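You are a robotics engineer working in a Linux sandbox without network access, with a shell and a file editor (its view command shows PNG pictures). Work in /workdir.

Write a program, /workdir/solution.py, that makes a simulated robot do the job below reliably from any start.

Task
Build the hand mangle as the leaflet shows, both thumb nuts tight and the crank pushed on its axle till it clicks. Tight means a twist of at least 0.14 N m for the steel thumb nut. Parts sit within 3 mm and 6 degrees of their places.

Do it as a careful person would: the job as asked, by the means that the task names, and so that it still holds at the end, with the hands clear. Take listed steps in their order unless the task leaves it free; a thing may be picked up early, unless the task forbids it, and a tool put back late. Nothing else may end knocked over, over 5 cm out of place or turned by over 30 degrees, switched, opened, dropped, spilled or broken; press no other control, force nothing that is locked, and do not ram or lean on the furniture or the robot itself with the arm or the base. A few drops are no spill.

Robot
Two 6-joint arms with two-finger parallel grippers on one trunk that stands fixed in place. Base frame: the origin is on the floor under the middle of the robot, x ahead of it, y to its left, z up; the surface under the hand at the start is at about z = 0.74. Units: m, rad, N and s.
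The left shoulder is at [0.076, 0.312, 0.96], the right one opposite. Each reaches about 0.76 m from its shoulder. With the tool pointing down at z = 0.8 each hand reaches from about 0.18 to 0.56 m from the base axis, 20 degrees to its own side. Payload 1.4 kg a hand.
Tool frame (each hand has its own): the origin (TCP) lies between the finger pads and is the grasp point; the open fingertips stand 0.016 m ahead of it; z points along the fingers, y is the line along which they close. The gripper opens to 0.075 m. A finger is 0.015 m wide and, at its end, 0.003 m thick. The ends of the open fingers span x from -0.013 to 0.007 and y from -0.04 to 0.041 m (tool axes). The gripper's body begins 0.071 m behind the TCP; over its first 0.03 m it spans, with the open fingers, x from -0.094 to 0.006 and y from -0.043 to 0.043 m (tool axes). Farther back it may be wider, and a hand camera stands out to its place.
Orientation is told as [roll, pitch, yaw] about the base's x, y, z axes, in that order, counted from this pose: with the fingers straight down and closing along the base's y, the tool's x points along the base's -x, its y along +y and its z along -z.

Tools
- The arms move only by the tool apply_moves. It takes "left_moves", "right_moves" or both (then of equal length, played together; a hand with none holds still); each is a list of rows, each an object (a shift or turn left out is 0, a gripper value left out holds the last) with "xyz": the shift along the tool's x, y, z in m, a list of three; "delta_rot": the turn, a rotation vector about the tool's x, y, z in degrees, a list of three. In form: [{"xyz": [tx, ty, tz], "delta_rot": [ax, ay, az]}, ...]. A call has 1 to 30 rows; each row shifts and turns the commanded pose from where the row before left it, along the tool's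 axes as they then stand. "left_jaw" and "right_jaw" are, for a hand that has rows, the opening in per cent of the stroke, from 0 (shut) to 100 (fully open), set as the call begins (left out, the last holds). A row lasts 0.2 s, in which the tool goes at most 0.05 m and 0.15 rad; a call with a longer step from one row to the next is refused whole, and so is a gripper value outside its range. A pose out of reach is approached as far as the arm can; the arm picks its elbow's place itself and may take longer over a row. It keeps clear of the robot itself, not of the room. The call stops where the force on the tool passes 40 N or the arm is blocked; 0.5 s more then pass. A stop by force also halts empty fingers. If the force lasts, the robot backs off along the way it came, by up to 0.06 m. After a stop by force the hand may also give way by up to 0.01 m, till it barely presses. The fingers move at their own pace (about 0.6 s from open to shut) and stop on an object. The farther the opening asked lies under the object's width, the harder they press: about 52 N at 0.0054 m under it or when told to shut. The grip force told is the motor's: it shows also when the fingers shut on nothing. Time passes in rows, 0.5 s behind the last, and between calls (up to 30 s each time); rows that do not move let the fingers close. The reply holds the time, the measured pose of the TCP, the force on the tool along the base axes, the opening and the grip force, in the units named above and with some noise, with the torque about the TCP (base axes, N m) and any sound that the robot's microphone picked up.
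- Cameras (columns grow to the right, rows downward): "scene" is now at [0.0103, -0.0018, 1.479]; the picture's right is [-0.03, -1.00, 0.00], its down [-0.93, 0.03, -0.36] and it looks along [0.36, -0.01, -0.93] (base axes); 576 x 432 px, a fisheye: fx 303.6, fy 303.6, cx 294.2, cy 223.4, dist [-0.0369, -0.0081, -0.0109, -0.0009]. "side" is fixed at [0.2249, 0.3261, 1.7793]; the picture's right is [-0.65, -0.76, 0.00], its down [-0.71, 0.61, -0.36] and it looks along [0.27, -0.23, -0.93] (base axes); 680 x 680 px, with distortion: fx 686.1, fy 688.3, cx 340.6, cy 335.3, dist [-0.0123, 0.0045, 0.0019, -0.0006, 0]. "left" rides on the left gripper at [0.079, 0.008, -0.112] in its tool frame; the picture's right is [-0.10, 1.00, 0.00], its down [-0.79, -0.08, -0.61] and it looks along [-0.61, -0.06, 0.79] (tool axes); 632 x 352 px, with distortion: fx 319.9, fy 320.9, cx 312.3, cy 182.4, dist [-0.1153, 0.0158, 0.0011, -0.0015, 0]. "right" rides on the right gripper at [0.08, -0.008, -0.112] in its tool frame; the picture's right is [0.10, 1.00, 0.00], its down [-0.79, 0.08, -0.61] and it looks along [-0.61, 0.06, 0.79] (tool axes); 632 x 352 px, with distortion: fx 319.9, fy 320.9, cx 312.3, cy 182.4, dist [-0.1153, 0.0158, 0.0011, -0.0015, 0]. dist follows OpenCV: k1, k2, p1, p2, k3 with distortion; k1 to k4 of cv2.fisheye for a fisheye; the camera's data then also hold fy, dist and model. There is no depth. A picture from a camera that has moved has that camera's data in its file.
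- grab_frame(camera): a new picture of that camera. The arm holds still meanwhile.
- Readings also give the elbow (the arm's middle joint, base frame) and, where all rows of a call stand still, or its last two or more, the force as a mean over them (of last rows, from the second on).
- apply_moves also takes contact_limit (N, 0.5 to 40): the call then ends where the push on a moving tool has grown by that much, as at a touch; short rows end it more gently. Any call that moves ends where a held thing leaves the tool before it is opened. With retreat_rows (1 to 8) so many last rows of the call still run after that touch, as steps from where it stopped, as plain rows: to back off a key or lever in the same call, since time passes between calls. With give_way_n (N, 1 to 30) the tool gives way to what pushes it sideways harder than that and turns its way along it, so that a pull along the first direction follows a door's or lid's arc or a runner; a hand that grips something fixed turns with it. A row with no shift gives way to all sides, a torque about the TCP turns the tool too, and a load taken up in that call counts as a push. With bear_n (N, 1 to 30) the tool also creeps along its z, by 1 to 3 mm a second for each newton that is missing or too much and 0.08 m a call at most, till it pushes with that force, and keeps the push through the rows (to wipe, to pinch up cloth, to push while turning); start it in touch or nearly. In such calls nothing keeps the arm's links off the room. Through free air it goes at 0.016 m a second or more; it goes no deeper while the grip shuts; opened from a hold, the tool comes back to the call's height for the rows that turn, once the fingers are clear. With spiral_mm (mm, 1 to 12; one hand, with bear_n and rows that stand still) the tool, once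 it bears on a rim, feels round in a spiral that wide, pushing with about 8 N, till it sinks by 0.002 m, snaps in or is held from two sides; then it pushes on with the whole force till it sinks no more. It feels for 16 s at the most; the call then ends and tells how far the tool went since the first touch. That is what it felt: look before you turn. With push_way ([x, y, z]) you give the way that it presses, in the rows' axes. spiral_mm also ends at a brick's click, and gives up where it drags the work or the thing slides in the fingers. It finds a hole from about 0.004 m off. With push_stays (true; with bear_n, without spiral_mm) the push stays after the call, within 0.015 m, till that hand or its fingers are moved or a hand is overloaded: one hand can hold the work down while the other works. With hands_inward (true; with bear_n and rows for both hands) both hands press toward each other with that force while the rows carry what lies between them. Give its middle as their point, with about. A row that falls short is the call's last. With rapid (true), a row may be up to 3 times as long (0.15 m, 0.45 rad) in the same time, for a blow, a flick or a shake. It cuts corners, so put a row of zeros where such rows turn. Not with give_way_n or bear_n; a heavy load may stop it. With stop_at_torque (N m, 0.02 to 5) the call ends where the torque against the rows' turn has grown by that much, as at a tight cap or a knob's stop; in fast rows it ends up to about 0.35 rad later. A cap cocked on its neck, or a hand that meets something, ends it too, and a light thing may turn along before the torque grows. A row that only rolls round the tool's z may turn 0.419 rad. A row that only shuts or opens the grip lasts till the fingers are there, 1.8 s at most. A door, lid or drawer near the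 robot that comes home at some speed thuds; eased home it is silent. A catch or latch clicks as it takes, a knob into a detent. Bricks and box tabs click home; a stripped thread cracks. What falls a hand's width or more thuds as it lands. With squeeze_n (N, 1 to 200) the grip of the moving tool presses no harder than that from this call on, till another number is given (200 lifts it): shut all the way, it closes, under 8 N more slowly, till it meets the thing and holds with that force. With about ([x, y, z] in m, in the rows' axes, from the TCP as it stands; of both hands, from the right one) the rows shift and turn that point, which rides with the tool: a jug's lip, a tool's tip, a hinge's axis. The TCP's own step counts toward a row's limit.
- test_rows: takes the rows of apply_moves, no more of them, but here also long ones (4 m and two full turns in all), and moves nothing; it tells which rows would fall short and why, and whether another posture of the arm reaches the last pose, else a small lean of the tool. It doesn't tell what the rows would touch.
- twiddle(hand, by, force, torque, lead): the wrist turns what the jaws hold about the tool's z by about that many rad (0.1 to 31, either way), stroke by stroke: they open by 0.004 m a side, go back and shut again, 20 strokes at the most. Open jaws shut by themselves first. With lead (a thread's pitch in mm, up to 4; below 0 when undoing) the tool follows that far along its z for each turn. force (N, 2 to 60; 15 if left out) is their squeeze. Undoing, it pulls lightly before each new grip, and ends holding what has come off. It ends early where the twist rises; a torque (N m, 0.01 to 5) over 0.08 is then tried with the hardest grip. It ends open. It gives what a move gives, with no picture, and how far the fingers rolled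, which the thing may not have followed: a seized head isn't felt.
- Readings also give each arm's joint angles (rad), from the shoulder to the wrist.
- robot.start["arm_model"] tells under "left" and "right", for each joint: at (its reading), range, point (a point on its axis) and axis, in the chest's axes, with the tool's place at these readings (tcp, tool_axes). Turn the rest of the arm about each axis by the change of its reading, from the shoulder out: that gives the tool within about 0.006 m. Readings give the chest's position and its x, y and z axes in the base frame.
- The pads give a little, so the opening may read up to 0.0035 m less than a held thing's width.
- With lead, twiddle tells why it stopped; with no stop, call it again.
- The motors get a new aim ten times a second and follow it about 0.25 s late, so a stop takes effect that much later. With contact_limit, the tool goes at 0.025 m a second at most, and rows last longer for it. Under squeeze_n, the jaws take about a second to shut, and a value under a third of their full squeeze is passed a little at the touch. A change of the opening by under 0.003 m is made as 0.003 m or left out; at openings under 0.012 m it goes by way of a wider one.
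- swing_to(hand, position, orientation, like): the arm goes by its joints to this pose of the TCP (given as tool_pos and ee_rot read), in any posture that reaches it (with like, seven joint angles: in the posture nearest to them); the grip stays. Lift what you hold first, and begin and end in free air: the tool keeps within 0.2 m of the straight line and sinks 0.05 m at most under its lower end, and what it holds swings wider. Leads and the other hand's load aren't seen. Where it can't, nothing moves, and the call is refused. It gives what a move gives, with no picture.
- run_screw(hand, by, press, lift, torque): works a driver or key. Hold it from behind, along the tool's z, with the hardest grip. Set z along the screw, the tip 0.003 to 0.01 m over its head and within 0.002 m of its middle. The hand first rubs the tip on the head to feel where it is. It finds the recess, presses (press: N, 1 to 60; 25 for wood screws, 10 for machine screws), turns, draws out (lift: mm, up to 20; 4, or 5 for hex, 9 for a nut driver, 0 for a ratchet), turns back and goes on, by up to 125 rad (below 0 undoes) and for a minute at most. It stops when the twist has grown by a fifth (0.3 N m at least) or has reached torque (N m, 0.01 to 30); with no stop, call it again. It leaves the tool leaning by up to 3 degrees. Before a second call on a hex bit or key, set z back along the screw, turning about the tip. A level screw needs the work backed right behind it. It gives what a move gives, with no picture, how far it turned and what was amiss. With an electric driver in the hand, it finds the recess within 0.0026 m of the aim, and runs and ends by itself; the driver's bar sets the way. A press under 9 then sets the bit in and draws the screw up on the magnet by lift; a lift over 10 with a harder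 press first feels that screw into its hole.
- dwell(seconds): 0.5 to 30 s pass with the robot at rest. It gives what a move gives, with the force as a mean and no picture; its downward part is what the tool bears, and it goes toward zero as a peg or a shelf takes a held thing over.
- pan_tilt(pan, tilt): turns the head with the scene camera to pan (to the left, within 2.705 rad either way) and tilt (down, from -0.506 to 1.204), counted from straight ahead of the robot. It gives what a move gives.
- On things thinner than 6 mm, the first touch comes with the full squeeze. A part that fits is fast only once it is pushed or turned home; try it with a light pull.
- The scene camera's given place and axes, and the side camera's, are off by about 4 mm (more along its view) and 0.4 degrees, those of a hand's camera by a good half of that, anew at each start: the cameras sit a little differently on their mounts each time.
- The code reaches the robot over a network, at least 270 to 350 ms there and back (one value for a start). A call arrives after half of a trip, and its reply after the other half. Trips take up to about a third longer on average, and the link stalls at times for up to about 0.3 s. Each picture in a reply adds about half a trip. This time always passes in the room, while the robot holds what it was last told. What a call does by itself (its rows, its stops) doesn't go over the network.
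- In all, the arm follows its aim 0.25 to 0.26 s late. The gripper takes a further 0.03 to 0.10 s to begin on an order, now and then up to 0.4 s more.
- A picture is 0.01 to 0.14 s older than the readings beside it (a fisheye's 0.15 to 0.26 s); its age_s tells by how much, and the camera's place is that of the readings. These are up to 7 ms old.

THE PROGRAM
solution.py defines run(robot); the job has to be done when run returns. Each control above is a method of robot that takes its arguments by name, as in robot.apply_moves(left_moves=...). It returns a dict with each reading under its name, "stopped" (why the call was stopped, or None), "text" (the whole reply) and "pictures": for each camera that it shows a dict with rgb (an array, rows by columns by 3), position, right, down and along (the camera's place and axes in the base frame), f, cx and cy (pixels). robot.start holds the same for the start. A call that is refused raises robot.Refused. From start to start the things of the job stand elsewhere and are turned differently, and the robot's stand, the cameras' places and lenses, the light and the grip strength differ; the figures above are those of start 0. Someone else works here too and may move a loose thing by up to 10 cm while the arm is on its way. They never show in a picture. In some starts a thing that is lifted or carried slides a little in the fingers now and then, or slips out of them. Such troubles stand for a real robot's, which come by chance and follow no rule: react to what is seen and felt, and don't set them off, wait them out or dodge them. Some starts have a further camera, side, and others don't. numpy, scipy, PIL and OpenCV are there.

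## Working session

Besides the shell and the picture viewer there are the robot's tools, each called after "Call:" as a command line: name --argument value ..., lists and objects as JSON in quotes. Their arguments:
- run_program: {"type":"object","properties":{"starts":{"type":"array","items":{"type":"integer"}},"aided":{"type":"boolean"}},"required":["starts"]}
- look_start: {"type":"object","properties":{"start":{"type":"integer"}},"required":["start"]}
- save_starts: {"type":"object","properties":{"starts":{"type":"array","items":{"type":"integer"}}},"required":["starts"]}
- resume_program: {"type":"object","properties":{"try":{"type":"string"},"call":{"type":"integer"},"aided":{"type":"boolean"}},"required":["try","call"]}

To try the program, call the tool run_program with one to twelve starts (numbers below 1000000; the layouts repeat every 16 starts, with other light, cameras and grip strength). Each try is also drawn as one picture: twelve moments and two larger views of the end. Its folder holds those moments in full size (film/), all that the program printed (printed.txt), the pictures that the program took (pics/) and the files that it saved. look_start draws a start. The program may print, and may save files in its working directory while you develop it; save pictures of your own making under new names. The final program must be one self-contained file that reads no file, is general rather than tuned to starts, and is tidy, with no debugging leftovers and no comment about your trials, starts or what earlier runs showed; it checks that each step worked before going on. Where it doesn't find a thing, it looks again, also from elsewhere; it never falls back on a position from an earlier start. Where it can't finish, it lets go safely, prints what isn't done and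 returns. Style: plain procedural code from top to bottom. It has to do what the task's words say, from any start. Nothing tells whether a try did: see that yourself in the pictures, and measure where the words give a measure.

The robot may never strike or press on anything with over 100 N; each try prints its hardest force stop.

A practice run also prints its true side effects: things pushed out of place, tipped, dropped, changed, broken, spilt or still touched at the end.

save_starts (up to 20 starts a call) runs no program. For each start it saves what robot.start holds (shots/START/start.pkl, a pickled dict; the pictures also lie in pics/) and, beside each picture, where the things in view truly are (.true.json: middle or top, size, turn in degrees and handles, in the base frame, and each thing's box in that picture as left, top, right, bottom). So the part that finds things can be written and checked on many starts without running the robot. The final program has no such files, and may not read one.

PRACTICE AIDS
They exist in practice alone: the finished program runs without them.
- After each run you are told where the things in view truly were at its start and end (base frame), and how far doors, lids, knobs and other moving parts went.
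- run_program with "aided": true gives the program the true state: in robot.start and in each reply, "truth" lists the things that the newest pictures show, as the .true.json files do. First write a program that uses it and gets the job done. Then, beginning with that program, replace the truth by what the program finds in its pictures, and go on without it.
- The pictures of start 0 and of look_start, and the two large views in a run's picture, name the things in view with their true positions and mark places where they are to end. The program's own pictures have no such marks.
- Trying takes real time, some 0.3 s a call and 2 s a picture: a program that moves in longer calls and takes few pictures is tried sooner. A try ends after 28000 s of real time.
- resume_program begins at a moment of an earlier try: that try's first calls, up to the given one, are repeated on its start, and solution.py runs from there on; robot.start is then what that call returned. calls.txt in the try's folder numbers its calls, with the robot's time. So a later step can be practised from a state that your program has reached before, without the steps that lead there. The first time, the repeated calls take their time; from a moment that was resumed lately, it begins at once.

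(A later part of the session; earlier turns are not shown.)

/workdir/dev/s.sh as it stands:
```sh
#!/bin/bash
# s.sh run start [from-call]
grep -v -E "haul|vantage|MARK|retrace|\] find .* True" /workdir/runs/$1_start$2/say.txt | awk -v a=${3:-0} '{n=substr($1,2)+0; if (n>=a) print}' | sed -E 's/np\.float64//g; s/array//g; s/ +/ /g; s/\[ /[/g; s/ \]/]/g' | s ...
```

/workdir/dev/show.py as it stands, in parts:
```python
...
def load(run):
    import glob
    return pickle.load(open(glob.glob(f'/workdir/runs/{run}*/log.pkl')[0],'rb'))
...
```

```bash
cd /workdir; cat src/d_spotting.py
```

```text
# ---------------------------------------------------------------- spotting things by colour and outline

# Red over green, blue over green and brightness, as logarithms against the board's brown: mean and spread.
COLOURS = dict(
    brown=((0, 0, -.1), (.07, .09, .4)), wood=((-.05, -.14, .5), (.09, .1, .3)), red=((.78, 0, 0), (.2, .16, .6)),
    brass=((.15, -.75, 0), (.16, .27, .6)), black=((-.19, .16, -.9), (.09, .09, .4)),
    steel=((-.24, .18, .4), (.09, .09, .6)), grey=((-.25, .2, .2), (.09, .09, .4)),
    cream=((-.23, .08, .85), (.08, .09, .25)),
    blue=((-.65, .6, 0), (.2, .2, .6)), green=((-.72, -.08, -.3), (.2, .15, .6)))
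ON_FLAT = np.array([1, 1, .05, .05, .05, 1])
BEARINGS = unit(np.random.default_rng(0).normal(size=(6000, 3)))
BEARINGS = BEARINGS[peaks(np.zeros(len(BEARINGS)), BEARINGS, .17, 400)]
templates = {}


def evenly(weights, count):
    total = np.cumsum(weights)
    return np.searchsorted(total, (np.arange(count) + .5) / count * total[-1])


def template(kind):
    """For each bearing: points on the shape's visible edges, on its main colour and just around it, with directions."""
    if kind not in templates:
        body, rng, rows = SHAPES[kind], np.random.default_rng(0), []
        colour, E = body['pieces'][0]['colour'], body['edges']
        faces = np.concatenate([c['faces'] for c in body['pieces'] if c['colour'] == colour])
        normals = np.cross(faces[:, 1] - faces[:, 0], faces[:, 2] - faces[:, 0])
        chosen = evenly(np.linalg.norm(normals, axis=1), 400)
        surface, normals = np.einsum('ni,nij->nj', rng.dirichlet([1, 1, 1], 400), faces[chosen]), unit(normals[chosen])
        normals *= np.sign(outside(body['pieces'], surface + 1e-4 * normals))[:, None]
        cloud = rng.choice(SKIN[kind], 300) + rng.normal(size=(300, 3)) * 4 * MM
        for eye in body['mid'] + .25 * BEARINGS:
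            posed = [(body, shift(-eye))]
            i = facing_edges(body, eye)
            i = i[~hidden(E[i, :3] - eye, posed)]
            i = i[evenly(edge_weight(E[i], eye) * E[i, 14] * np.linalg.norm(np.cross(E[i, 3:6], unit(E[i, :3] - eye)), axis=1), 56)]
            j = evenly(~hidden(surface - eye, posed) * np.abs(normals @ unit(eye - body['mid'])) + 1e-9, 16)
            rows.append(np.vstack([E[i, :3], surface[j], cloud[evenly(~hidden(3 * (cloud - eye), posed), 16)],
                                   E[i, 3:6], unit(E[i, 6:9] + E[i, 9:12]), normals[j]]))
        H = ConvexHull(body['V'])
        sides = np.diff(H.points[H.simplices], axis=1)
        area = np.linalg.norm(np.cross(sides[:, 0], sides[:, 1]), axis=1)
        templates[kind] = dict(points=np.array(rows, np.float32), colour=colour, feet=H.equations[evenly(area, 200), :3],
                               skin=skin(body['pieces'], max(3, body['radius'] / MM / 8)))
    return templates[kind]


def tint(pic, colour):
    """How likely each pixel is to have that colour rather than the board's or the table's."""
    if 'shades' not in pic:
        r, g, b = np.log(cv2.GaussianBlur(np.float32(pic['rgb']), (0, 0), .8) + 10).transpose(2, 0, 1)
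        shades = np.dstack([r - g, b - g, (r + g + b) / 3])
        C = move(inv(camera(pic)), grid(np.arange(-240, 95, 10), np.arange(-375, 355, 10), [0]) * MM)
        C = C[in_picture(pic, C)]
        C = C[~hidden(C, bodies(pic).values())]
        if len(C) > 20:
            world['brown'] = np.median(sample(shades, project(pic, C)), axis=0)
        pic['shades'] = np.float16(shades - world['brown'])
    shades, likely = np.float32(pic['shades']), {}
    for name in {colour, 'brown', 'wood'}:
        mean, sigma = np.float32(COLOURS[name])
        likely[name] = np.exp(np.square(shades - mean) @ (-.5 / sigma ** 2))
    return likely[colour] / (sum(likely.values()) + .02)


def ground_spots(pic):
    """Every other pixel, where its ray meets the work's level, how far off, and whether a part could lie there."""
    if 'spots' not in pic:
        rows, columns = pic['rgb'].shape[:2]
        uv, view = grid(np.arange(0, rows, 2), np.arange(0, columns, 2))[:, ::-1], camera(pic)
        C = np.c_[(uv - [pic['cx'], pic['cy']]) / pic['f'], np.ones(len(uv))]
        for _ in range(6):
            C[:, :2] += (uv - project(pic, C)) / pic['f']
        depth = (view[2, 3] - .01) / np.maximum(-C @ view[2, :3], 1e-3)
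        spots = move(view, C * depth[:, None])
        possible = (np.abs(move(inv(table()), spots)[:, :2] + [.025, 0]) < [.285, .56]).all(1) & (depth < .5)
        possible &= ~hidden(C * depth[:, None], [(dict(pieces=[LEAFLET]), inv(view) @ table())])
        on_board = ground_gaps(move(view, C * (depth * view[2, 3] / (view[2, 3] - .01))[:, None])) < .005
        masks = [cv2.resize(np.uint8(mask.reshape(-1, columns // 2)), (columns, rows)) for mask in (possible, on_board)]
        pic['spots'] = np.int16(uv), np.float32(spots), np.float32(depth), *masks
    return pic['spots']


def unclaimed(pic, colour, but, lying=True):
    """Two maps of a colour's tint where no known shape accounts for it; the second also leaves out the table's."""
    claimed = np.zeros(pic['rgb'].shape[:2], np.uint8)
    alike = dict(steel=('grey', 'cream', 'black'), grey=('steel', 'cream', 'black'), brass=('wood',)).get(colour, ()) + (colour,)
    for name, (body, M) in bodies(pic).items():
        for c in body['pieces'] if name != but and name not in lost() else ():
            C = move(M, np.vstack([c['V'], c['faces'].mean(1)]))
            if (c['colour'] in alike or name not in ('board', *KINDS)) and C[:, 2].min() > 0:
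                cv2.fillConvexPoly(claimed, cv2.convexHull(project(pic, C).clip(-4000, 4000).astype(np.int32)), 1)
    possible, on_board = ground_spots(pic)[3:]
    tinted = tint(pic, colour) * (possible if lying else 1) * (127 - 102 * cv2.dilate(claimed, np.ones((5, 5))))
    return np.pad(np.uint8([tinted, tinted * (on_board if colour == 'wood' else 1)]), ((0, 0), (1, 1), (1, 1)))


def posed_template(pic, kind, M):
    """For poses M in the camera's frame: the template's points, its edges' directions and the points' weights."""
    M = M.astype(np.float32)
    rows = template(kind)['points'][((inv(M)[:, :3, 3] - SHAPES[kind]['mid']) @ BEARINGS.T).argmax(1)]
    rows = rows @ M[:, :3, :3].transpose(0, 2, 1)
    return rows[:, :88] + M[:, None, :3, 3], rows[:, 88:144], lit(rows[:, 144:] @ pic['up'])


def likeness(pic, kind, M, colours, width):
    """For poses M in the camera's frame: how well edges are found, and the colour within and around the shape."""
    C, along, weights = posed_template(pic, kind, M)
    normal = (along * C[:, :56, 2:] - C[:, :56] * along[..., 2:])[..., 1::-1] * np.float32([1, -1])
    uv = project(pic, C)
    return (support(widened(pic, width), direction_bins(normal), uv[:, :56], weights[:, :56] if template(kind)['colour'] in GLOSSY else None),
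            support(colours, 0, uv[:, 56:72], weights[:, 56:]), support(colours, 1, uv[:, 72:]))


def ground_gaps(P):
    """The height of points over table, board or base."""
    x, y = P[..., 0] / MM, P[..., 1] / MM
    on_board = (x > BOARD_X[0]) & (x < BOARD_X[1]) & (y > BOARD_Y[0]) & (y < BOARD_Y[1])
    return P[..., 2] - np.where((x > -75) & (x < 44) & (np.abs(y) < 129), BASE_TOP, np.where(on_board, 0, TABLE_Z)) * MM


def settled(kind, T, eye, points):
    """The poses T moved along the line of sight until they rest on the ground."""
    sight = move(T, SHAPES[kind]['mid']) - eye
    for _ in range(2):
        T = shift(sight * (ground_gaps(move(T, points)).min(1) / np.maximum(-sight[:, 2], .02)).clip(-.5, .5)[:, None]) @ T
    return T


def wobble(kind, T):
    """How far a pose is from resting on points all round its middle (m)."""
    P = move(T, template(kind)['skin'])
    gaps, aside = ground_gaps(P), (P - P.mean(0)) @ turns(EZ, 12)[:, :3, 0].T
    return (np.abs(gaps)[:, None] + .5 * np.maximum(-aside, 0)).min(0).max()


def usual_foot(kind):
    return EX if kind == 'crank' else -EZ


def usualness(kind, T, flat):
    return flat * np.where(T[..., 2, :3] @ usual_foot(kind) < -.99, .12, .05)


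def scattered(pic, kind, colours, count, rng):
    """Resting poses drawn where the picture has the shape's colour, and which of them lie flat."""
    body = SHAPES[kind]
    uv, spots, depth = ground_spots(pic)[:3]
    blobs = np.stack([cv2.blur((.4 * colours[0] + .6 * colours[1]) / 127, (size, size)) for size in (9, 15, 25, 41)])
    weight = blobs[np.digitize(min(body['radius'], .02) * pic['f'] / depth, (12, 20, 32)), uv[:, 1] + 1, uv[:, 0] + 1]
    if weight.max() < .25:
        return None, None
    spots = spots[evenly((weight * (weight > .2)) ** 3 * np.minimum(depth, .5) ** 2, count)]
    flat = rng.random(count) < (.35 if body['radius'] < .03 else .9)
    feet = np.where(flat[:, None], rng.choice(template(kind)['feet'], count), unit(rng.normal(size=(count, 3))))
    feet[flat & (rng.random(count) < .5)] = usual_foot(kind)
    axis = unit(np.cross(feet, -EZ) + 1e-9 * EX)
    R = turn(EZ, rng.uniform(0, 2 * np.pi, count)) @ spin(axis * np.arccos(-feet[:, 2:].clip(-1, 1)))
    anchor = rng.choice(SKIN[kind], count) if body['radius'] > .03 else body['mid']
    return shift(spots) @ R @ shift(-anchor), flat


def scene_of(pic, name, lying=True):
    """A picture made ready for the search for one thing."""
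    return dict(pic=pic, kind=KINDS[name], view=camera_on(pic, carrier_of(pic, name), world['X']),
                colours=unclaimed(pic, template(KINDS[name])['colour'], name, lying),
                others={key: item for key, item in bodies(pic).items() if key not in (name, *lost())})


def bred(scene, T, freedom, rng, resting):
    """Breeds poses, each free along the axes it is given in, toward those that look like the picture."""
    pic, kind, view = scene['pic'], scene['kind'], scene['view']
    body, points = SHAPES[kind], template(kind)['skin']
    points = points[ConvexHull(points).vertices][:60] if resting else None
    for width in (11, 9, 7, 5, 5, 3):
        T = settled(kind, T, view[:3, 3], points) if resting else T
        edges, within, around = np.hstack([likeness(pic, kind, batch, scene['colours'], width)
                                           for batch in np.array_split(inv(view) @ T, len(T) // 500 + 1)])
        score = edges + .4 * within - .3 * around + .4 * usualness(kind, T, freedom[:, 3] == 0)
        mids, size = move(T, body['mid']), body['radius']
        best = peaks(score, np.c_[mids / size, T[:, :3, 2], np.abs(T[:, :3, 0]), freedom[:, 3]], width / 40, 24)
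        if width > 3:
            best = np.repeat(best, 50)
            step = width / 3 * np.linalg.norm(mids[best] - view[:3, 3], axis=1)[:, None] / pic['f']
            x = rng.normal(size=(len(best), 6)) * step * np.r_[1, 1, 1, np.ones(3) * 1.5 / size] * freedom[best]
            x[::50] = 0
            T, freedom = shift(mids[best]) @ twist(x) @ shift(-mids[best]) @ T[best], freedom[best]
    return T[best[:8]], freedom[best[:8]]


def fit_one(scenes, T, sigma):
    """Fits one thing to pictures from the guess T. Returns pose, match and amount."""
    body, guess = SHAPES[scenes[0]['kind']], T
    prior = np.linalg.inv(own_doubt(scenes[0]['kind'], T, sigma))
    for k, reach in enumerate((4, 3, 2, 1.5)):
        poses = [inv(scene['view']) @ T for scene in scenes]
        if k % 2 == 0:
            seen = [visible_edges(scene['pic'], {**scene['others'], 'it': (body, M)}, ['it']) for scene, M in zip(scenes, poses)]
        if not any(seen):
            return T, 0, 0
        terms = [edge_terms(scene['pic'], body, M, edges['it'], reach) for scene, M, edges in zip(scenes, poses, seen) if edges]
        terms, x, off = [np.concatenate(column) for column in zip(*terms)], np.zeros(6), untwist(inv(guess) @ T)
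        for _ in range(3):
            H, b, match = edge_evidence(terms, x, reach)
            x = np.linalg.solve(H + prior, b - prior @ off)
        T = T @ twist(x)
    return T, match, terms[3].sum()


def judged(scenes, T, sigma):
    """Fits a thing from the guess T. Returns the pose, a rating (about 1 if it is there) and that rating's weight."""
    T, match, amount = fit_one(scenes, T, sigma)
    tints, shown = [], []
    for scene in scenes:
        pic, colours = scene['pic'], scene['colours']
        C, along, weights = (part[0] for part in posed_template(pic, scene['kind'], (inv(scene['view']) @ T)[None]))
        uv, clear = project(pic, C), in_picture(pic, C) & ~hidden(C * .97, scene['others'].values())
        tints.append(.4 * support(colours, 0, uv[56:72], weights[56:] * clear[56:72] + 1e-3) -
                     .3 * support(colours, 1, uv[72:], clear[72:] + 1e-3))
        shown.append(clear[:56].mean() + 1e-3)
    return T, match + np.average(tints, weights=shown), max(shown) ** 2 * min(np.sqrt(amount / 60), 1.5)


def spot(scene):
    """The likeliest resting places of a thing in a picture: (rating, pose, spread, bonus for a likely pose)."""
    kind, rng = scene['kind'], np.random.default_rng(0)
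    T, flat = scattered(scene['pic'], kind, scene['colours'], 14000, rng)
    if T is None:
        return []
    found = []
    for T, freedom in zip(*bred(scene, T, np.where(flat[:, None], [1, 1, 0, 0, 0, 1], 1.), rng, True)):
        flat = freedom[3] == 0
        sigma = spread(2, 2 / SHAPES[kind]['radius']) * (ON_FLAT if flat else 1)
        T, rating, weight = judged([scene], T, sigma)
        T = settled(kind, T[None], scene['view'][:3, 3], template(kind)['skin'])[0]
        bonus = usualness(kind, T, flat) - np.clip(30 * (wobble(kind, T) - .0015), 0, .15)
        found.append(((rating + bonus - .7) * weight, T, sigma, bonus))
    return found


def discover(name, pictures):
    """Takes a thing to lie where the pictures speak for it most, if anywhere. Returns the weight of their word."""
    kind, options = KINDS[name], []
    things.pop(name, None)
    scenes = [scene_of(pic, name) for pic in pictures]
    for pic, scene in zip(pictures, scenes):
        if name not in pic:
            pic[name] = spot(scene)
            shrink(pic)
        options += [option for option in pic[name] if option[0] > -.05]
    others = [(ROOM, table())] + [(shape_of(other), own_pose(other)) for other, thing in things.items() if not thing['hand']]
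    options = [option for option in options if clearance(option[1], balls(SKIN[kind], 0), others, .001) > -.004 and
               move(inv(table()) @ option[1], SHAPES[kind]['mid'])[0] > TABLE_X * MM]
    if not options:
        return 0
    places = np.array([np.r_[move(T, SHAPES[kind]['mid']) * 50, T[:3, 2], np.abs(T[:3, 0])] for rating, T, sigma, bonus in options])
    votes = []
    for i in peaks(np.array([option[0] for option in options]), places, .12, 10):
        rating, T, sigma, bonus = options[i]
        fits = [judged([scene], T, sigma / 2) for scene in scenes]
        misses = sum(missed == kind and np.linalg.norm(place - move(T, SHAPES[kind]['mid'])) < .02 for missed, place in world['misses'])
        votes.append((sum((rating + bonus - .7) * weight for fit, rating, weight in fits) - .3 * misses, T, sigma))
    vote, T, sigma = max(votes, key=lambda option: option[0])
    if vote > .05:
        put(name, T, sigma)
    return vote


def retrace(pictures, name, sigma, least_weight=.15, least_rating=.55):
    """Searches round a thing's believed pose for a better one, if enough of it is in view.
    Returns its rating and that rating's weight."""
    thing, T, rng = things[name], own_pose(name), np.random.default_rng(0)
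    scenes = [scene_of(pic, name, False) for pic in pictures]
    rating, weight = judged(scenes, T, spread(.3, 3))[1:]
    if weight < least_weight:
        return rating, weight
    trials = about(move(T, shape_of(name)['mid']), twist(rng.normal(size=(5000, 6)) * sigma)) @ T
    freedom = np.tile(sigma / np.repeat([sigma[:3].max(), sigma[3:].max()], 3), (len(trials), 1))
    fits = [judged(scenes, guess, sigma / 3) for scene in scenes for guess in bred(scene, trials, freedom, rng, False)[0][:4]]
    fit = max(fits, key=lambda fit: fit[1] - (fit[2] < .6 * weight))
    if fit[1] > max(rating + .08, least_rating) and fit[2] > .6 * weight:
        T, rating, weight = fit
        put(name, T, sigma / 5, thing['hand'], thing['seat'])
    return rating, weight


def confirm(pictures, name, sigma):
    """How well pictures show a thing, and on how many edges; if not well, after a search round its pose."""
    before = things[name]
    if any(match < .6 and amount > 5 for match, amount in (pic['matches'].get(name, (0, 0)) for pic in pictures)):
        retrace(pictures, name, sigma)
    if things[name] is not before:
        for pic in pictures:
            digest(pic)
    return agreement({k: pic['matches'].get(name, (0, 0)) for k, pic in enumerate(pictures)}, range(len(pictures)), 0)


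def choose(pictures, name, alternatives):
    """Takes a thing to be turned by that one of the alternatives which the pictures show best."""
    scenes, thing = [scene_of(pic, name, False) for pic in pictures], things[name]
    fits = [judged(scenes, T, spread(1.5, 40)) for T in own_pose(name) @ alternatives]
    put(name, max(fits, key=lambda fit: (fit[1] - .4) * fit[2])[0], spread(1, 20), thing['hand'], thing['seat'])


def loose():
    return [name for name, thing in things.items() if not thing['hand'] and thing['seat'] is None and name != 'base']


def shrink(pic):
    """Drops a picture's maps that are quickly made again."""
    for key in [key for key in pic if key[0] == 'wide']:
        del pic[key]


def look(robot, hand):
    """Takes a picture with a hand and learns from it. A loose thing that is not where it was is sought, or forgotten."""
    pic = digest(take_picture(robot, hand))
    if pic['sound']:
        album[:] = album[-13:] + [pic]
        for name in loose():
            match, amount = pic['matches'].get(name, (1, 0))
            if match < .45 and amount > 12:
                rating, weight = retrace([pic], name, spread(4, 4 / shape_of(name)['radius']) * ON_FLAT, .35, .72)
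                if rating < .65 and weight > .5:
                    album[:], T = [pic], own_pose(name)
                    if discover(name, album) < .2:
                        put(name, T, spread(2, 2 / shape_of(name)['radius']) * ON_FLAT)
                        if rating < .45:
                            del things[name]
    shrink(pic)
    return pic
```

```bash
cd /workdir; dev/s.sh 015 0 | grep -v "push\|poke\|pick True" | cut -c1-150 | tail -n 110
```

```text
[224 640s] laid [-135.1 -10.3 27.8] true [-135. -10. 28.] yaw 90.0 tilt 0 e [-0.1 -0.3 -0.2]
[224 640s] STAGE lower_bearing_2 [-247. 39.8 9.5] up [-0. 0. 1.] ('left', 6.4, ([-136., 150., 0.]), ([0., 0., 1.]), 10, 10)
[240 683s] laid [-137.6 150.2 9.4] true [-137. 150. 9.] yaw -150.0 tilt 0 e [-0.6 0.2 0.4]
[322 905s] find nut_2 False False None
[357 994s] STAGE nut_1 [-211.1 -218.2 8.8] up [-0. 0. 1.] ('right', 6.7, ([-104., -170., 0.]), ([0., 0., 1.]), 0, 0)
[371 1025s] laid [-103. -171. 8.5] true [-104. -171. 8.] yaw 175.0 tilt 0 e [1. 0. 0.5]
[371 1025s] STAGE nut_2 [-131.6 -394. 1.] up [-0.9 0.3 0.4] ('right', 6.4, ([-168., -330., 0.]), ([0., 0., 1.]), 28, 40)
[387 1066s] laid [-165.7 -330.3 8.5] true [-166. -330. 8.] yaw 97.0 tilt 0 e [0.3 -0.3 0.5]
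[425 1143s] DRAG True 8.44750449381826 [427.5 30.9 750.3 -0. 0. -101.2] [425. 30.1 751.]
[426 1143s] PLAN 0 pan right score 1.02 w 56 drop 0.003 lean 10 10
[448 1198s] lined [0. -0.3 11.8] 0.4 [0.38, 0.56] true [-0.7 6.9 44.] yaw 87.0 tilt 0 e [0.9 -7.1 -1.2]
[450 1204s] sink 3.0 [-0.7 -0.4 2.] 1.0
[455 1212s] lined [0. 0.9 0.] [0.1 0.6 10.6] 0.6 [0.38, 0.54] true [-0.7 6.9 43.] yaw 87.0 tilt 0 e [0.9 -6.2 -1.4]
[457 1217s] sink 3.8 [-0.3 0.7 2.8] 0.8
[477 1260s] lined [1.2 -0.6 0.] [2. -0.6 11.8] 2.1 [0.36, 0.6] true [1.3 7.1 44.] yaw 87.0 tilt 0 e [0.9 -7.2 -1.2]
[479 1265s] sink 4.0 [1.6 -0.9 3.] 1.8
[485 1276s] lined [-1.2 -0.6 0.] [-0.9 -0.5 10.3] 1.2 [0.39, 0.52] true [-1.7 6.8 43.] yaw 87.0 tilt 1 e [1. -7. -1.7]
[487 1282s] sink 5.2 [-1.1 -0.5 4.3] 1.3
[498 1305s] lined [0.9 1.2 0.] [0.8 0.4 11.1] 1.2 [0.34, 0.6] true [0.2 8. 43.] yaw 87.0 tilt 1 e [0.9 -7.1 -0.9]
[500 1310s] sink 4.7 [1. 2.7 3.8] 3.0
[506 1322s] lined [-1.2 1.2 0.] [-0.8 1.5 12.] 1.7 [0.33, 0.58] true [-1.9 8.8 44.] yaw 87.0 tilt 0 e [1.4 -6.6 -1.]
[508 1327s] sink 4.7 [-1.5 1.4 3.7] 2.2
[518 1347s] lined [0.3 -1.8 0.] [0.7 -1.4 10.7] 1.7 [0.34, 0.58] true [0.4 6. 43.] yaw 87.0 tilt 1 e [0.5 -6.8 -1.3]
[522 1356s] sink 4.6 [1.7 0.5 3.6] 2.0
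[538 1390s] lined [-2.1 0. 0.] [-2.6 0.7 11.3] 2.8 [0.32, 0.57] true [-2.9 8.7 43.] yaw 87.0 tilt 1 e [0.5 -7.3 -0.7]
[540 1396s] sink 5.3 [-0.8 3.2 4.4] 3.3
[541 1397s] Stopped in try_step does not go in
[552 1422s] laid [8.5 -335.3 8.1] true [9.9 -333.9 9.] yaw -8.0 tilt 0 e [-1.5 -1.4 -0.9]
[552 1422s] freed
[552 1422s] PLAN 0 pan right score 1.02 w 56 drop 0.003 lean 10 10
[571 1466s] lined [-0.1 -0.1 11.6] 0.3 [0.73, 0.51] true [-1.1 0.8 44.] yaw 85.0 tilt 0 e [1.3 -0.4 -1.4]
[573 1472s] sink -4.8 [-0.6 -1.1 -1.8] 1.3
[578 1477s] RELEASE pan True 1.4 true [-1. -0.2 31.] yaw 84.0 tilt 0 e [1.4 -0.1 0.4]
[578 1477s] PLAN 1 frame_1 left score 1.27 w 16 drop 0.0 lean 20 20
[598 1527s] lined [0.3 0.4 141.4] 0.6 [0.79, 0.9] true [-0.4 99.4 210.] yaw -95.0 tilt 0 e [0.8 -1.3 0.4]
[604 1541s] sink 0.0 [0.3 -0.4 0.] 0.6
[609 1547s] RELEASE frame_1 True 0.8 true [-1.3 98.3 69.] yaw -95.0 tilt 0 e [0.8 -0.8 -0.]
[609 1547s] PLAN 2 frame_2 left score 1.24 w 16 drop 0.0 lean 30 30
[629 1597s] lined [0.8 0.2 143.4] 0.8 [0.81, 0.79] true [1.9 -94.4 212.] yaw 84.0 tilt 0 e [-0.9 -1.3 0.4]
[635 1611s] sink -0.6 [0.1 -0.9 -0.6] 1.0
[640 1616s] RELEASE frame_2 True 0.8 true [0.9 -94.5 69.] yaw 85.0 tilt 0 e [-0.9 -1.4 0.1]
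[640 1616s] PLAN 3 lower_bearing_2 left score 1.08 w 26 drop 0.0 lean 40 40
[656 1659s] lined [-0.7 0.1 78.1] 0.8 [0.84, 0.81] true [-2.4 99.2 131.] yaw -95.0 tilt 0 e [1.1 -1.9 0.5]
[660 1669s] sink 0.0 [0.4 0.1 0.] 0.5
[665 1675s] RELEASE lower_bearing_2 True 0.6 true [-1.4 99.3 53.] yaw -95.0 tilt 0 e [1.1 -1.7 0.6]
[665 1675s] PLAN 4 lower_bearing_1 left score 0.72 w 26 drop 0.022 lean 40 40
[684 1720s] lined [0. -0.3 76.4] 0.3 [0.82, 0.71] true [1. -95.5 130.] yaw 84.0 tilt 0 e [-0.8 -0.8 -0.2]
[687 1728s] sink -0.6 [-0.4 0.1 21.4] 0.6
[692 1733s] RELEASE lower_bearing_1 True 0.7 true [-0.1 -94.6 53.] yaw 84.0 tilt 0 e [-0.3 -1.3 0.5]
[692 1733s] PLAN 5 lower_roller left score 1.28 w 34 drop 0.0 lean 10 14
[711 1782s] lined [0.6 0. 62.5] 0.8 [0.85, 0.57] true [-0.2 1.9 126.] yaw 174.0 tilt 91 e [0.4 -0.7 1.]
[714 1790s] sink 1.0 [0.2 0.7 1.] 1.0
[719 1794s] RELEASE lower_roller True 1.1 true [-0.3 2.9 64.] yaw 174.0 tilt 90 e [0.1 -1.2 0.3]
[719 1794s] PLAN 6 upper_roller left score 1.12 w 34 drop 0.0 lean 10 22
[740 1849s] lined [-0.3 -0.7 29.4] 0.8 [0.84, 0.64] true [-1.1 -8.3 127.] yaw -6.0 tilt 90 e [0.3 -3.2 0.8]
[752 1872s] sink 9.2 [0.6 3.3 7.3] 3.7
[766 1896s] sink 9.2 [0.3 0.8 7.3] 2.1
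[780 1919s] sink 9.6 [-0.1 1.9 7.7] 2.6
[794 1946s] lined [0.3 0.6 0.] [-0.1 0.9 30.5] 1.0 [0.93, 0.74] true [0.8 -8. 129.] yaw -6.0 tilt 90 e [-0.5 -1.7 0.1]
[803 1964s] sink 9.0 [0.6 4.2 7.1] 4.5
[814 1982s] sink 9.9 [0.3 0.2 8.] 1.8
[829 2008s] sink 9.7 [0.3 3.3 7.8] 3.6
[840 2029s] lined [1.2 -0.3 0.] [1. 0.5 30.2] 1.2 [0.94, 0.61] true [0.8 -8. 129.] yaw -6.0 tilt 90 e [0.3 -2.5 -0.4]
[852 2053s] sink 8.7 [2.2 5.2 6.7] 5.9
[863 2071s] sink 9.1 [0.1 2.4 7.1] 2.8
[874 2089s] sink 10.0 [0.2 0.6 8.1] 1.4
[879 2098s] lined [-1.5 0.3 0.] [-1.7 -0.2 30.] 1.7 [0.77, 0.67] true [-1. -9.2 129.] yaw -6.0 tilt 90 e [-0.3 -1.6 -0.5]
[888 2115s] sink 10.1 [0.7 3. 8.2] 3.5
[899 2133s] sink 9.2 [1.4 3.3 7.3] 3.9
[910 2152s] sink 9.2 [0.3 1.4 7.2] 1.7
[916 2164s] lined [0.9 -1.2 0.] [0.5 -1.4 29.2] 1.5 [0.81, 0.68] true [1. -10. 128.] yaw -6.0 tilt 90 e [-0.5 -2.1 -0.3]
[925 2181s] sink 9.7 [0.3 3. 7.8] 3.3
[936 2199s] sink 9.7 [1.6 2.2 7.8] 3.2
[947 2218s] sink 10.1 [1.5 3.1 8.1] 3.8
[961 2245s] lined [-1.2 1.2 0.] [-2.1 1. 30.5] 2.4 [0.8, 0.63] true [-2.2 -7.4 129.] yaw -6.0 tilt 90 e [0.2 -2.4 0.]
[973 2268s] sink 9.9 [1.8 5.4 7.9] 6.0
[987 2292s] sink 9.6 [1.2 2.3 7.7] 3.3
[1001 2315s] sink 9.6 [0.5 2.3 7.7] 2.7
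[1016 2346s] lined [1.8 -0.3 0.] [1.5 0.6 31.6] 1.8 [0.93, 0.65] true [1.8 -7.9 130.] yaw -6.0 tilt 90 e [-0.4 -2.3 0.1]
[1028 2370s] sink 11.1 [2.2 4.6 9.2] 5.4
[1039 2388s] sink 11.6 [0.6 0.6 9.7] 2.0
[1049 2404s] sink 11.8 [0.6 0.7 9.8] 2.1
[1068 2441s] lined [-0.6 1.8 0.] [-0.9 2.5 28.9] 2.9 [0.84, 0.67] true [-1.4 -6.3 128.] yaw -6.0 tilt 90 e [0.4 -1.9 -0.6]
[1080 2465s] sink 11.1 [2.6 5.6 9.2] 6.4
[1094 2489s] sink 11.5 [1.9 3.1 9.6] 4.3
[1106 2509s] sink 10.3 [0.5 2.6 8.4] 3.1
[1107 2511s] Stopped in try_step does not go in
[1118 2534s] laid [-76.7 276.8 16.6] true [-78.4 277.2 17.] yaw -96.0 tilt 90 e [1.7 -0.5 -0.4]
[1118 2534s] freed
[1118 2534s] PLAN 6 upper_roller left score 1.14 w 34 drop 0.0 lean 10 22
[1136 2574s] lined [-0.3 -0.5 29.5] 0.7 [0.89, 0.71] true [0.1 -10.1 128.] yaw -7.0 tilt 90 e [-0.2 -1.2 0.]
[1144 2590s] sink 9.3 [1.6 3.1 7.4] 4.0
[1155 2607s] sink 8.9 [1.1 2.5 7.] 3.2
[1166 2625s] sink 8.4 [1. 3.3 6.5] 3.8
[1181 2656s] lined [0.3 0.6 0.] [-0.1 0.6 28.8] 0.6 [0.87, 0.68] true [-0.2 -8.1 127.] yaw -7.0 tilt 90 e [0.2 -2.1 0.3]
[1193 2679s] sink 9.9 [1.1 4.6 7.9] 5.0
[1207 2703s] sink 9.2 [0.9 4.1 7.3] 4.5
[1218 2720s] sink 8.3 [1. 3. 6.3] 3.4
[1228 2740s] lined [1.2 -0.3 0.] [0.9 -0.5 29.7] 1.2 [0.91, 0.66] true [-0. -9.1 128.] yaw -7.0 tilt 90 e [0.9 -2.3 0.3]
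[1237 2758s] sink 9.7 [1.7 4.5 7.8] 5.1
[1248 2776s] sink 9.0 [0.6 2.3 7.1] 3.0
[1259 2794s] sink 9.4 [0.2 2. 7.5] 2.5
[1278 2832s] lined [-1.5 0.3 0.] [-0.9 1.6 29.3] 2.0 [0.81, 0.69] true [-1. -9.2 128.] yaw -7.0 tilt 90 e [0.3 -0.1 -0.2]
[1287 2850s] sink 9.5 [2.5 5.5 7.5] 6.4
[1298 2868s] sink 10.2 [0.8 2. 8.3] 2.6
[1312 2891s] sink 9.8 [1. 3. 7.9] 3.7
[1317 2900s] lined [-1.5 -0.6 0.] [-1.6 -1.3 30.2] 2.2 [0.81, 0.67] true [-1.8 -11.3 129.] yaw -7.0 tilt 90 e [0.3 -0.8 -0.3]
[1326 2918s] sink 9.5 [0.6 2.9 7.6] 3.2
[1337 2936s] sink 11.9 [0.8 2.8 10.] 3.2
[1346 2950s] OUT OF TIME
```

```bash
cd /workdir; dev/s.sh 015 3 | grep -v "push\|poke\|pick True" | cut -c1-150 | tail -n 50; echo ======; dev/s.sh 015 6 | grep -v "push\|poke\|pick True" | cut -c1-150 | head -n 90
```

```text
[148 450s] STAGE buffer_1 [-278.1 -168.9 -3.] up [0. -0. 1.] ('right', 5.4, ([-200., -170., 0.]), ([0., 0., 1.]), 0, 0)
[163 493s] laid [-203.3 -168.5 7.7] true [-203. -169. 8.] yaw 123.0 tilt 180 e [-0.3 0.5 -0.3]
[163 493s] STAGE buffer_2 [-248.5 57.8 8.] up [0. 0. 1.] ('left', 6.6, ([-168., 150., 0.]), ([0., 0., 1.]), 0, 0)
[178 534s] laid [-175.5 153.8 8.5] true [-175. 154. 8.] yaw 39.0 tilt 0 e [-0.5 -0.2 0.5]
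[296 895s] find apron False False None
[387 1148s] FAILED not all parts were found
======
[33 94s] STAGE apron [-7.8 -209.7 27.9] up [0. 0. 1.] ('right', 6.4, ([-104., -170., 0.]), ([0., 0., 1.]), 30, 30)
[48 134s] laid [-106.3 -169.7 27.8] true [-107. -170. 28.] yaw 0.0 tilt 0 e [0.7 0.3 -0.2]
[48 134s] STAGE lower_bearing_1 [-247.6 44. 9.4] up [0. -0. 1.] ('right', 5.6, ([-191.9, 145.3, 13.]), ([-1., 0., 0.]), 40, 40)
[50 142s] Stopped in come_to off course
[54 147s] freed
[54 147s] STAGE lower_bearing_1 [-247.6 44. 9.4] up [0. -0. 1.] ('right', 5.6, ([-191.9, 145.3, 13.]), ([-1., 0., 0.]), 40, 40)
[56 153s] Stopped in come_to off course
[60 160s] freed
[60 160s] STAGE lower_bearing_1 [-247.6 44. 9.4] up [0. -0. 1.] ('right', 5.6, ([-191.9, 145.3, 13.]), ([-1., 0., 0.]), 40, 40)
[62 166s] Stopped in come_to off course
[66 173s] freed
[66 173s] STAGE lower_bearing_1 [-247.6 44. 9.4] up [0. -0. 1.] ('right', 5.6, ([-191.9, 145.3, 13.]), ([-1., 0., 0.]), 40, 40)
[68 178s] Stopped in come_to off course
[72 186s] freed
[72 186s] STAGE lower_bearing_1 [-247.6 44. 9.4] up [0. -0. 1.] ('right', 5.6, ([-191.9, 145.3, 13.]), ([-1., 0., 0.]), 40, 40)
[74 192s] Stopped in come_to off course
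[78 199s] freed
[78 199s] STAGE nut_2 [-188.9 -400.7 0.9] up [0.7 -0.7 -0.] ('right', 4.7, ([-200. , -289.5, 12.]), ([-1., 0., 0.]), 0, 0)
[93 230s] laid [-200. -296.1 12.] true [-200. -295. 12.] yaw -179.0 tilt 90 e [-0. -1.1 -0.]
[93 230s] STAGE nut_2 [-200. -296.1 12.] up [-1. 0. 0.] ('right', 4.8, ([-200., -298., 0.]), ([0., 0., 1.]), 40, 50)
[107 262s] laid [-191.1 -301. 8.5] true [-191. -301. 8.] yaw -45.0 tilt 0 e [-0.1 -0. 0.5]
[107 262s] STAGE buffer_2 [-262.1 -236.2 -2.9] up [0. -0. 1.] ('right', 6.4, ([-40., -330., 0.]), ([0., 0., 1.]), 20, 20)
[115 285s] Stopped in lay_down out of reach
[125 304s] laid [-263.5 -235.8 -2.9] true [-263. -236. -3.] yaw 98.0 tilt 0 e [-0.5 0.2 0.1]
[125 304s] freed
[125 304s] STAGE buffer_2 [-263.5 -235.8 -2.9] up [0. -0. 1.] ('right', 6.5, ([-40., -330., 0.]), ([0., 0., 1.]), 20, 20)
[134 329s] Stopped in lay_down out of reach
[144 348s] laid [-263.2 -234.6 -2.9] true [-263. -234. -3.] yaw 122.0 tilt 0 e [-0.2 -0.6 0.1]
[144 348s] freed
[144 348s] STAGE buffer_2 [-263.2 -234.6 -2.9] up [0. -0. 1.] ('right', 6.5, ([-40., -330., 0.]), ([0., 0., 1.]), 20, 20)
[158 382s] laid [-53.3 -331.5 8.5] true [-52. -331. 8.] yaw 123.0 tilt 0 e [-1.3 -0.5 0.5]
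[158 382s] STAGE lower_bearing_1 [-247.6 44. 9.4] up [0. -0. 1.] ('right', 5.6, ([-191.9, 145.3, 13.]), ([-1., 0., 0.]), 40, 40)
[162 394s] Stopped in come_to off course
[166 400s] freed
[166 400s] STAGE lower_bearing_1 [-247.5 43.1 9.2] up [-0. 0. 1.] ('right', 5.6, ([-191.9, 145.3, 13.]), ([-1., 0., 0.]), 40, 40)
[168 405s] Stopped in come_to off course
[172 412s] freed
[172 412s] STAGE lower_bearing_1 [-247.5 43.1 9.2] up [-0. 0. 1.] ('right', 5.6, ([-191.9, 145.3, 13.]), ([-1., 0., 0.]), 40, 40)
[174 417s] Stopped in come_to off course
[178 424s] freed
[178 424s] STAGE lower_bearing_1 [-247.5 43.1 9.2] up [-0. 0. 1.] ('right', 5.6, ([-191.9, 145.3, 13.]), ([-1., 0., 0.]), 40, 40)
[180 430s] Stopped in come_to off course
[184 437s] freed
[184 437s] STAGE lower_bearing_1 [-247.5 43.1 9.2] up [-0. 0. 1.] ('right', 5.6, ([-191.9, 145.3, 13.]), ([-1., 0., 0.]), 40, 40)
[186 442s] Stopped in come_to off course
[190 449s] freed
[231 533s] DRAG True 6.249833510237287 [426.2 27.3 750.2 0. 0. -105.1] [416. 23.1 751.]
[232 533s] PLAN 0 pan right score 0.97 w 56 drop 0.0 lean 10 10
[253 585s] lined [0.5 -0.1 12.] 0.6 [0.66, 0.71] true [1. 0. 43.] yaw -96.0 tilt 1 e [-0.6 -0.1 0.]
[255 590s] sink 4.2 [0.5 0.3 3.2] 0.6
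[265 609s] lined [-0.9 0. 0.] [-0.2 0. 15.3] 0.3 [0.67, 0.69] true [1. 0. 46.] yaw -96.0 tilt 1 e [-1.4 0. 0.3]
[266 612s] sink 0.4 [-0.1 0.5 3.4] 0.6
[271 617s] RELEASE pan True 0.8 true [0.9 1. 31.] yaw -96.0 tilt 0 e [-0.9 -0.4 0.1]
[271 617s] PLAN 1 frame_1 left score 1.27 w 16 drop 0.0 lean 20 20
[287 662s] lined [0.4 -0.2 138.6] 0.5 [0.82, 0.87] true [1.8 97.6 208.] yaw -96.0 tilt 1 e [-1.1 -0.6 -0.4]
[295 681s] sink -0.6 [0.2 0.7 -0.6] 0.8
[300 686s] RELEASE frame_1 True 0.7 true [-0.3 98.4 69.] yaw -96.0 tilt 0 e [-0.8 -1. -0.1]
[300 686s] PLAN 2 frame_2 left score 1.24 w 16 drop 0.0 lean 30 30
[321 743s] lined [0.3 0.6 140.6] 0.7 [0.7, 0.7] true [1.1 -96.5 209.] yaw 83.0 tilt 1 e [-0.6 -0. 0.6]
[323 748s] sink 138.8 [0.2 0.3 137.8] 0.5
[333 766s] lined [-0.3 -0.6 0.] [-0.1 -0.3 141.8] 0.4 [0.67, 0.68] true [0.1 -96.6 210.] yaw 83.0 tilt 1 e [-0.4 -0.5 0.8]
[339 781s] sink 0.1 [0.1 0.1 0.1] 0.2
[344 786s] RELEASE frame_2 True 0.8 true [1.1 -96.5 69.] yaw 83.0 tilt 0 e [-1.1 -0.5 -0.]
[344 786s] PLAN 3 lower_bearing_1 left score -6.13 w 26 drop 0.0 lean 80 80
[344 786s] STAGE lower_bearing_1 [-248.2 46.5 9.2] up [0. 0. 1.] ('left', 4.7, ([-136., 150., 0.]), ([0., 0., 1.]), 20, 20)
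[348 800s] come_to failed lower_bearing_1 False
[348 800s] pick False o 39.6
[449 1139s] find lower_bearing_1 False False None
[449 1139s] PLAN 3 lower_bearing_2 left score 1.12 w 26 drop 0.0 lean 40 40
[468 1188s] lined [-0. 0.5 78.5] 0.5 [0.86, 0.74] true [-0.3 98.4 131.] yaw -95.0 tilt 0 e [-0.5 -0.7 0.8]
[472 1197s] sink 0.3 [0.1 -0.5 0.3] 0.5
[477 1204s] RELEASE lower_bearing_2 True 0.8 true [-0.2 97.4 53.] yaw -95.0 tilt 0 e [-0.4 -0.6 0.5]
[578 1549s] find lower_bearing_1 False False None
[873 2547s] GAVE UP 4
[873 2547s] PLAN 12 nut_2 right score -6.01 w 24 drop 0.0 lean 11 10
[873 2547s] STAGE nut_2 [-191.3 -301.7 8.5] up [-0. -0. 1.] ('right', 4.9, ([-104., -106., 0.]), ([0., 0., 1.]), 30, 30)
[887 2582s] laid [-105.3 -107.2 8.5] true [-104.4 -106.6 8.] yaw 99.0 tilt 0 e [-0.9 -0.6 0.5]
[887 2582s] PLAN 12 nut_2 left score 0.60 w 24 drop 0.008 lean 0 0
[909 2643s] lined [0.4 0.2 15.4] 0.5 [0.77, 0.53] true [17.8 98.3 172.] yaw -95.0 tilt 1 e [0.1 -1.3 0.9]
[910 2646s] sink -0.3 [0.3 -0.3 7.7] 0.5
[911 2648s] wind -1 roll -1.27 [0.1 -1. 15.3]
[912 2650s] wind 1 roll -2.02 [-0.9 -2.1 15.6]
[917 2655s] RELEASE nut_2 True 1.2 true [17.9 97.3 164.] yaw -134.0 tilt 0 e [-0.8 -1. 0.7]
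[917 2655s] PLAN 13 nut_1 right score 1.16 w 24 drop 0.008 lean 1 0
[933 2699s] lined [-0.6 -0.3 13.6] 0.7 [0.74, 0.6] true [-18. -96.5 171.] yaw 174.0 tilt 0 e [0.1 -0.8 0.1]
[935 2704s] sink 3.1 [-1.7 -0.8 10.1] 1.9
[944 2720s] lined [0.6 0.3 0.] [1.4 -0.3 15.5] 1.4 [0.72, 0.67] true [-16. -96.3 173.] yaw 174.0 tilt 0 e [-0. -0.8 -0.]
[945 2723s] sink -0.8 [0.9 -0.5 7.2] 1.0
[946 2727s] wind -1 roll 0.09 [1.8 0.6 14.5]
[948 2732s] wind 1 roll 2.04 [0.5 -1.1 14.4]
```

```bash
cd /workdir; ls runs/015_start3 runs/015_start3/film; cat runs/015_start3/printed.txt | tail -20; python3 - <<'E'
import json
for s in range(16):
    t=json.load(open(f'shots/{s}/pics/000_scene.png.true.json')) if False else None
E
ls shots/3 shots/3/pics; cat dev/tools_truth.py
```

```text
runs/015_start3:
calls.txt
film
film.png
log.pkl
pics
printed.txt
say.txt
solution.py

runs/015_start3/film:
00_0s.png
01_35s.png
02_80s.png
03_122s.png
04_179s.png
05_265s.png
06_357s.png
07_502s.png
08_697s.png
09_866s.png
10_1018s.png
11_1149s.png
shots/3:
pics
start.pkl

shots/3/pics:
000_left.json
000_left.png
000_left.true.json
000_right.json
000_right.png
000_right.true.json
000_scene.json
000_scene.png
000_scene.true.json
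000_side.json
000_side.png
000_side.true.json
import json,glob,pickle,numpy as np
def truth(s):
    out=[]
    for f in glob.glob(f'shots/{s}/pics/*.true.json'):
        for t in json.load(open(f))['things']:
            if not any(o['name']==t['name'] and o['centre']==t['centre'] for o in out): out.append(t)
    return sorted(out,key=lambda t:(t['name'],t['centre'][1]))
if __name__=='__main__':
  for s in range(16):
    d=pickle.load(open(f'shots/{s}/start.pkl','rb'))
    print('START',s,d['left_tool_pos'],d['right_tool_pos'],d['chest position'],d['head pan, tilt'],list(d['pictures']))
    print('  '+'; '.join(f"{t['name'].replace('steel thumb ','').replace('rubber ','').replace('mangle ','')} {t['centre']} y{t['yaw']:.0f}"+(f" t{t['tilt']}" if t['tilt'] else '') for t in truth(s)))
```

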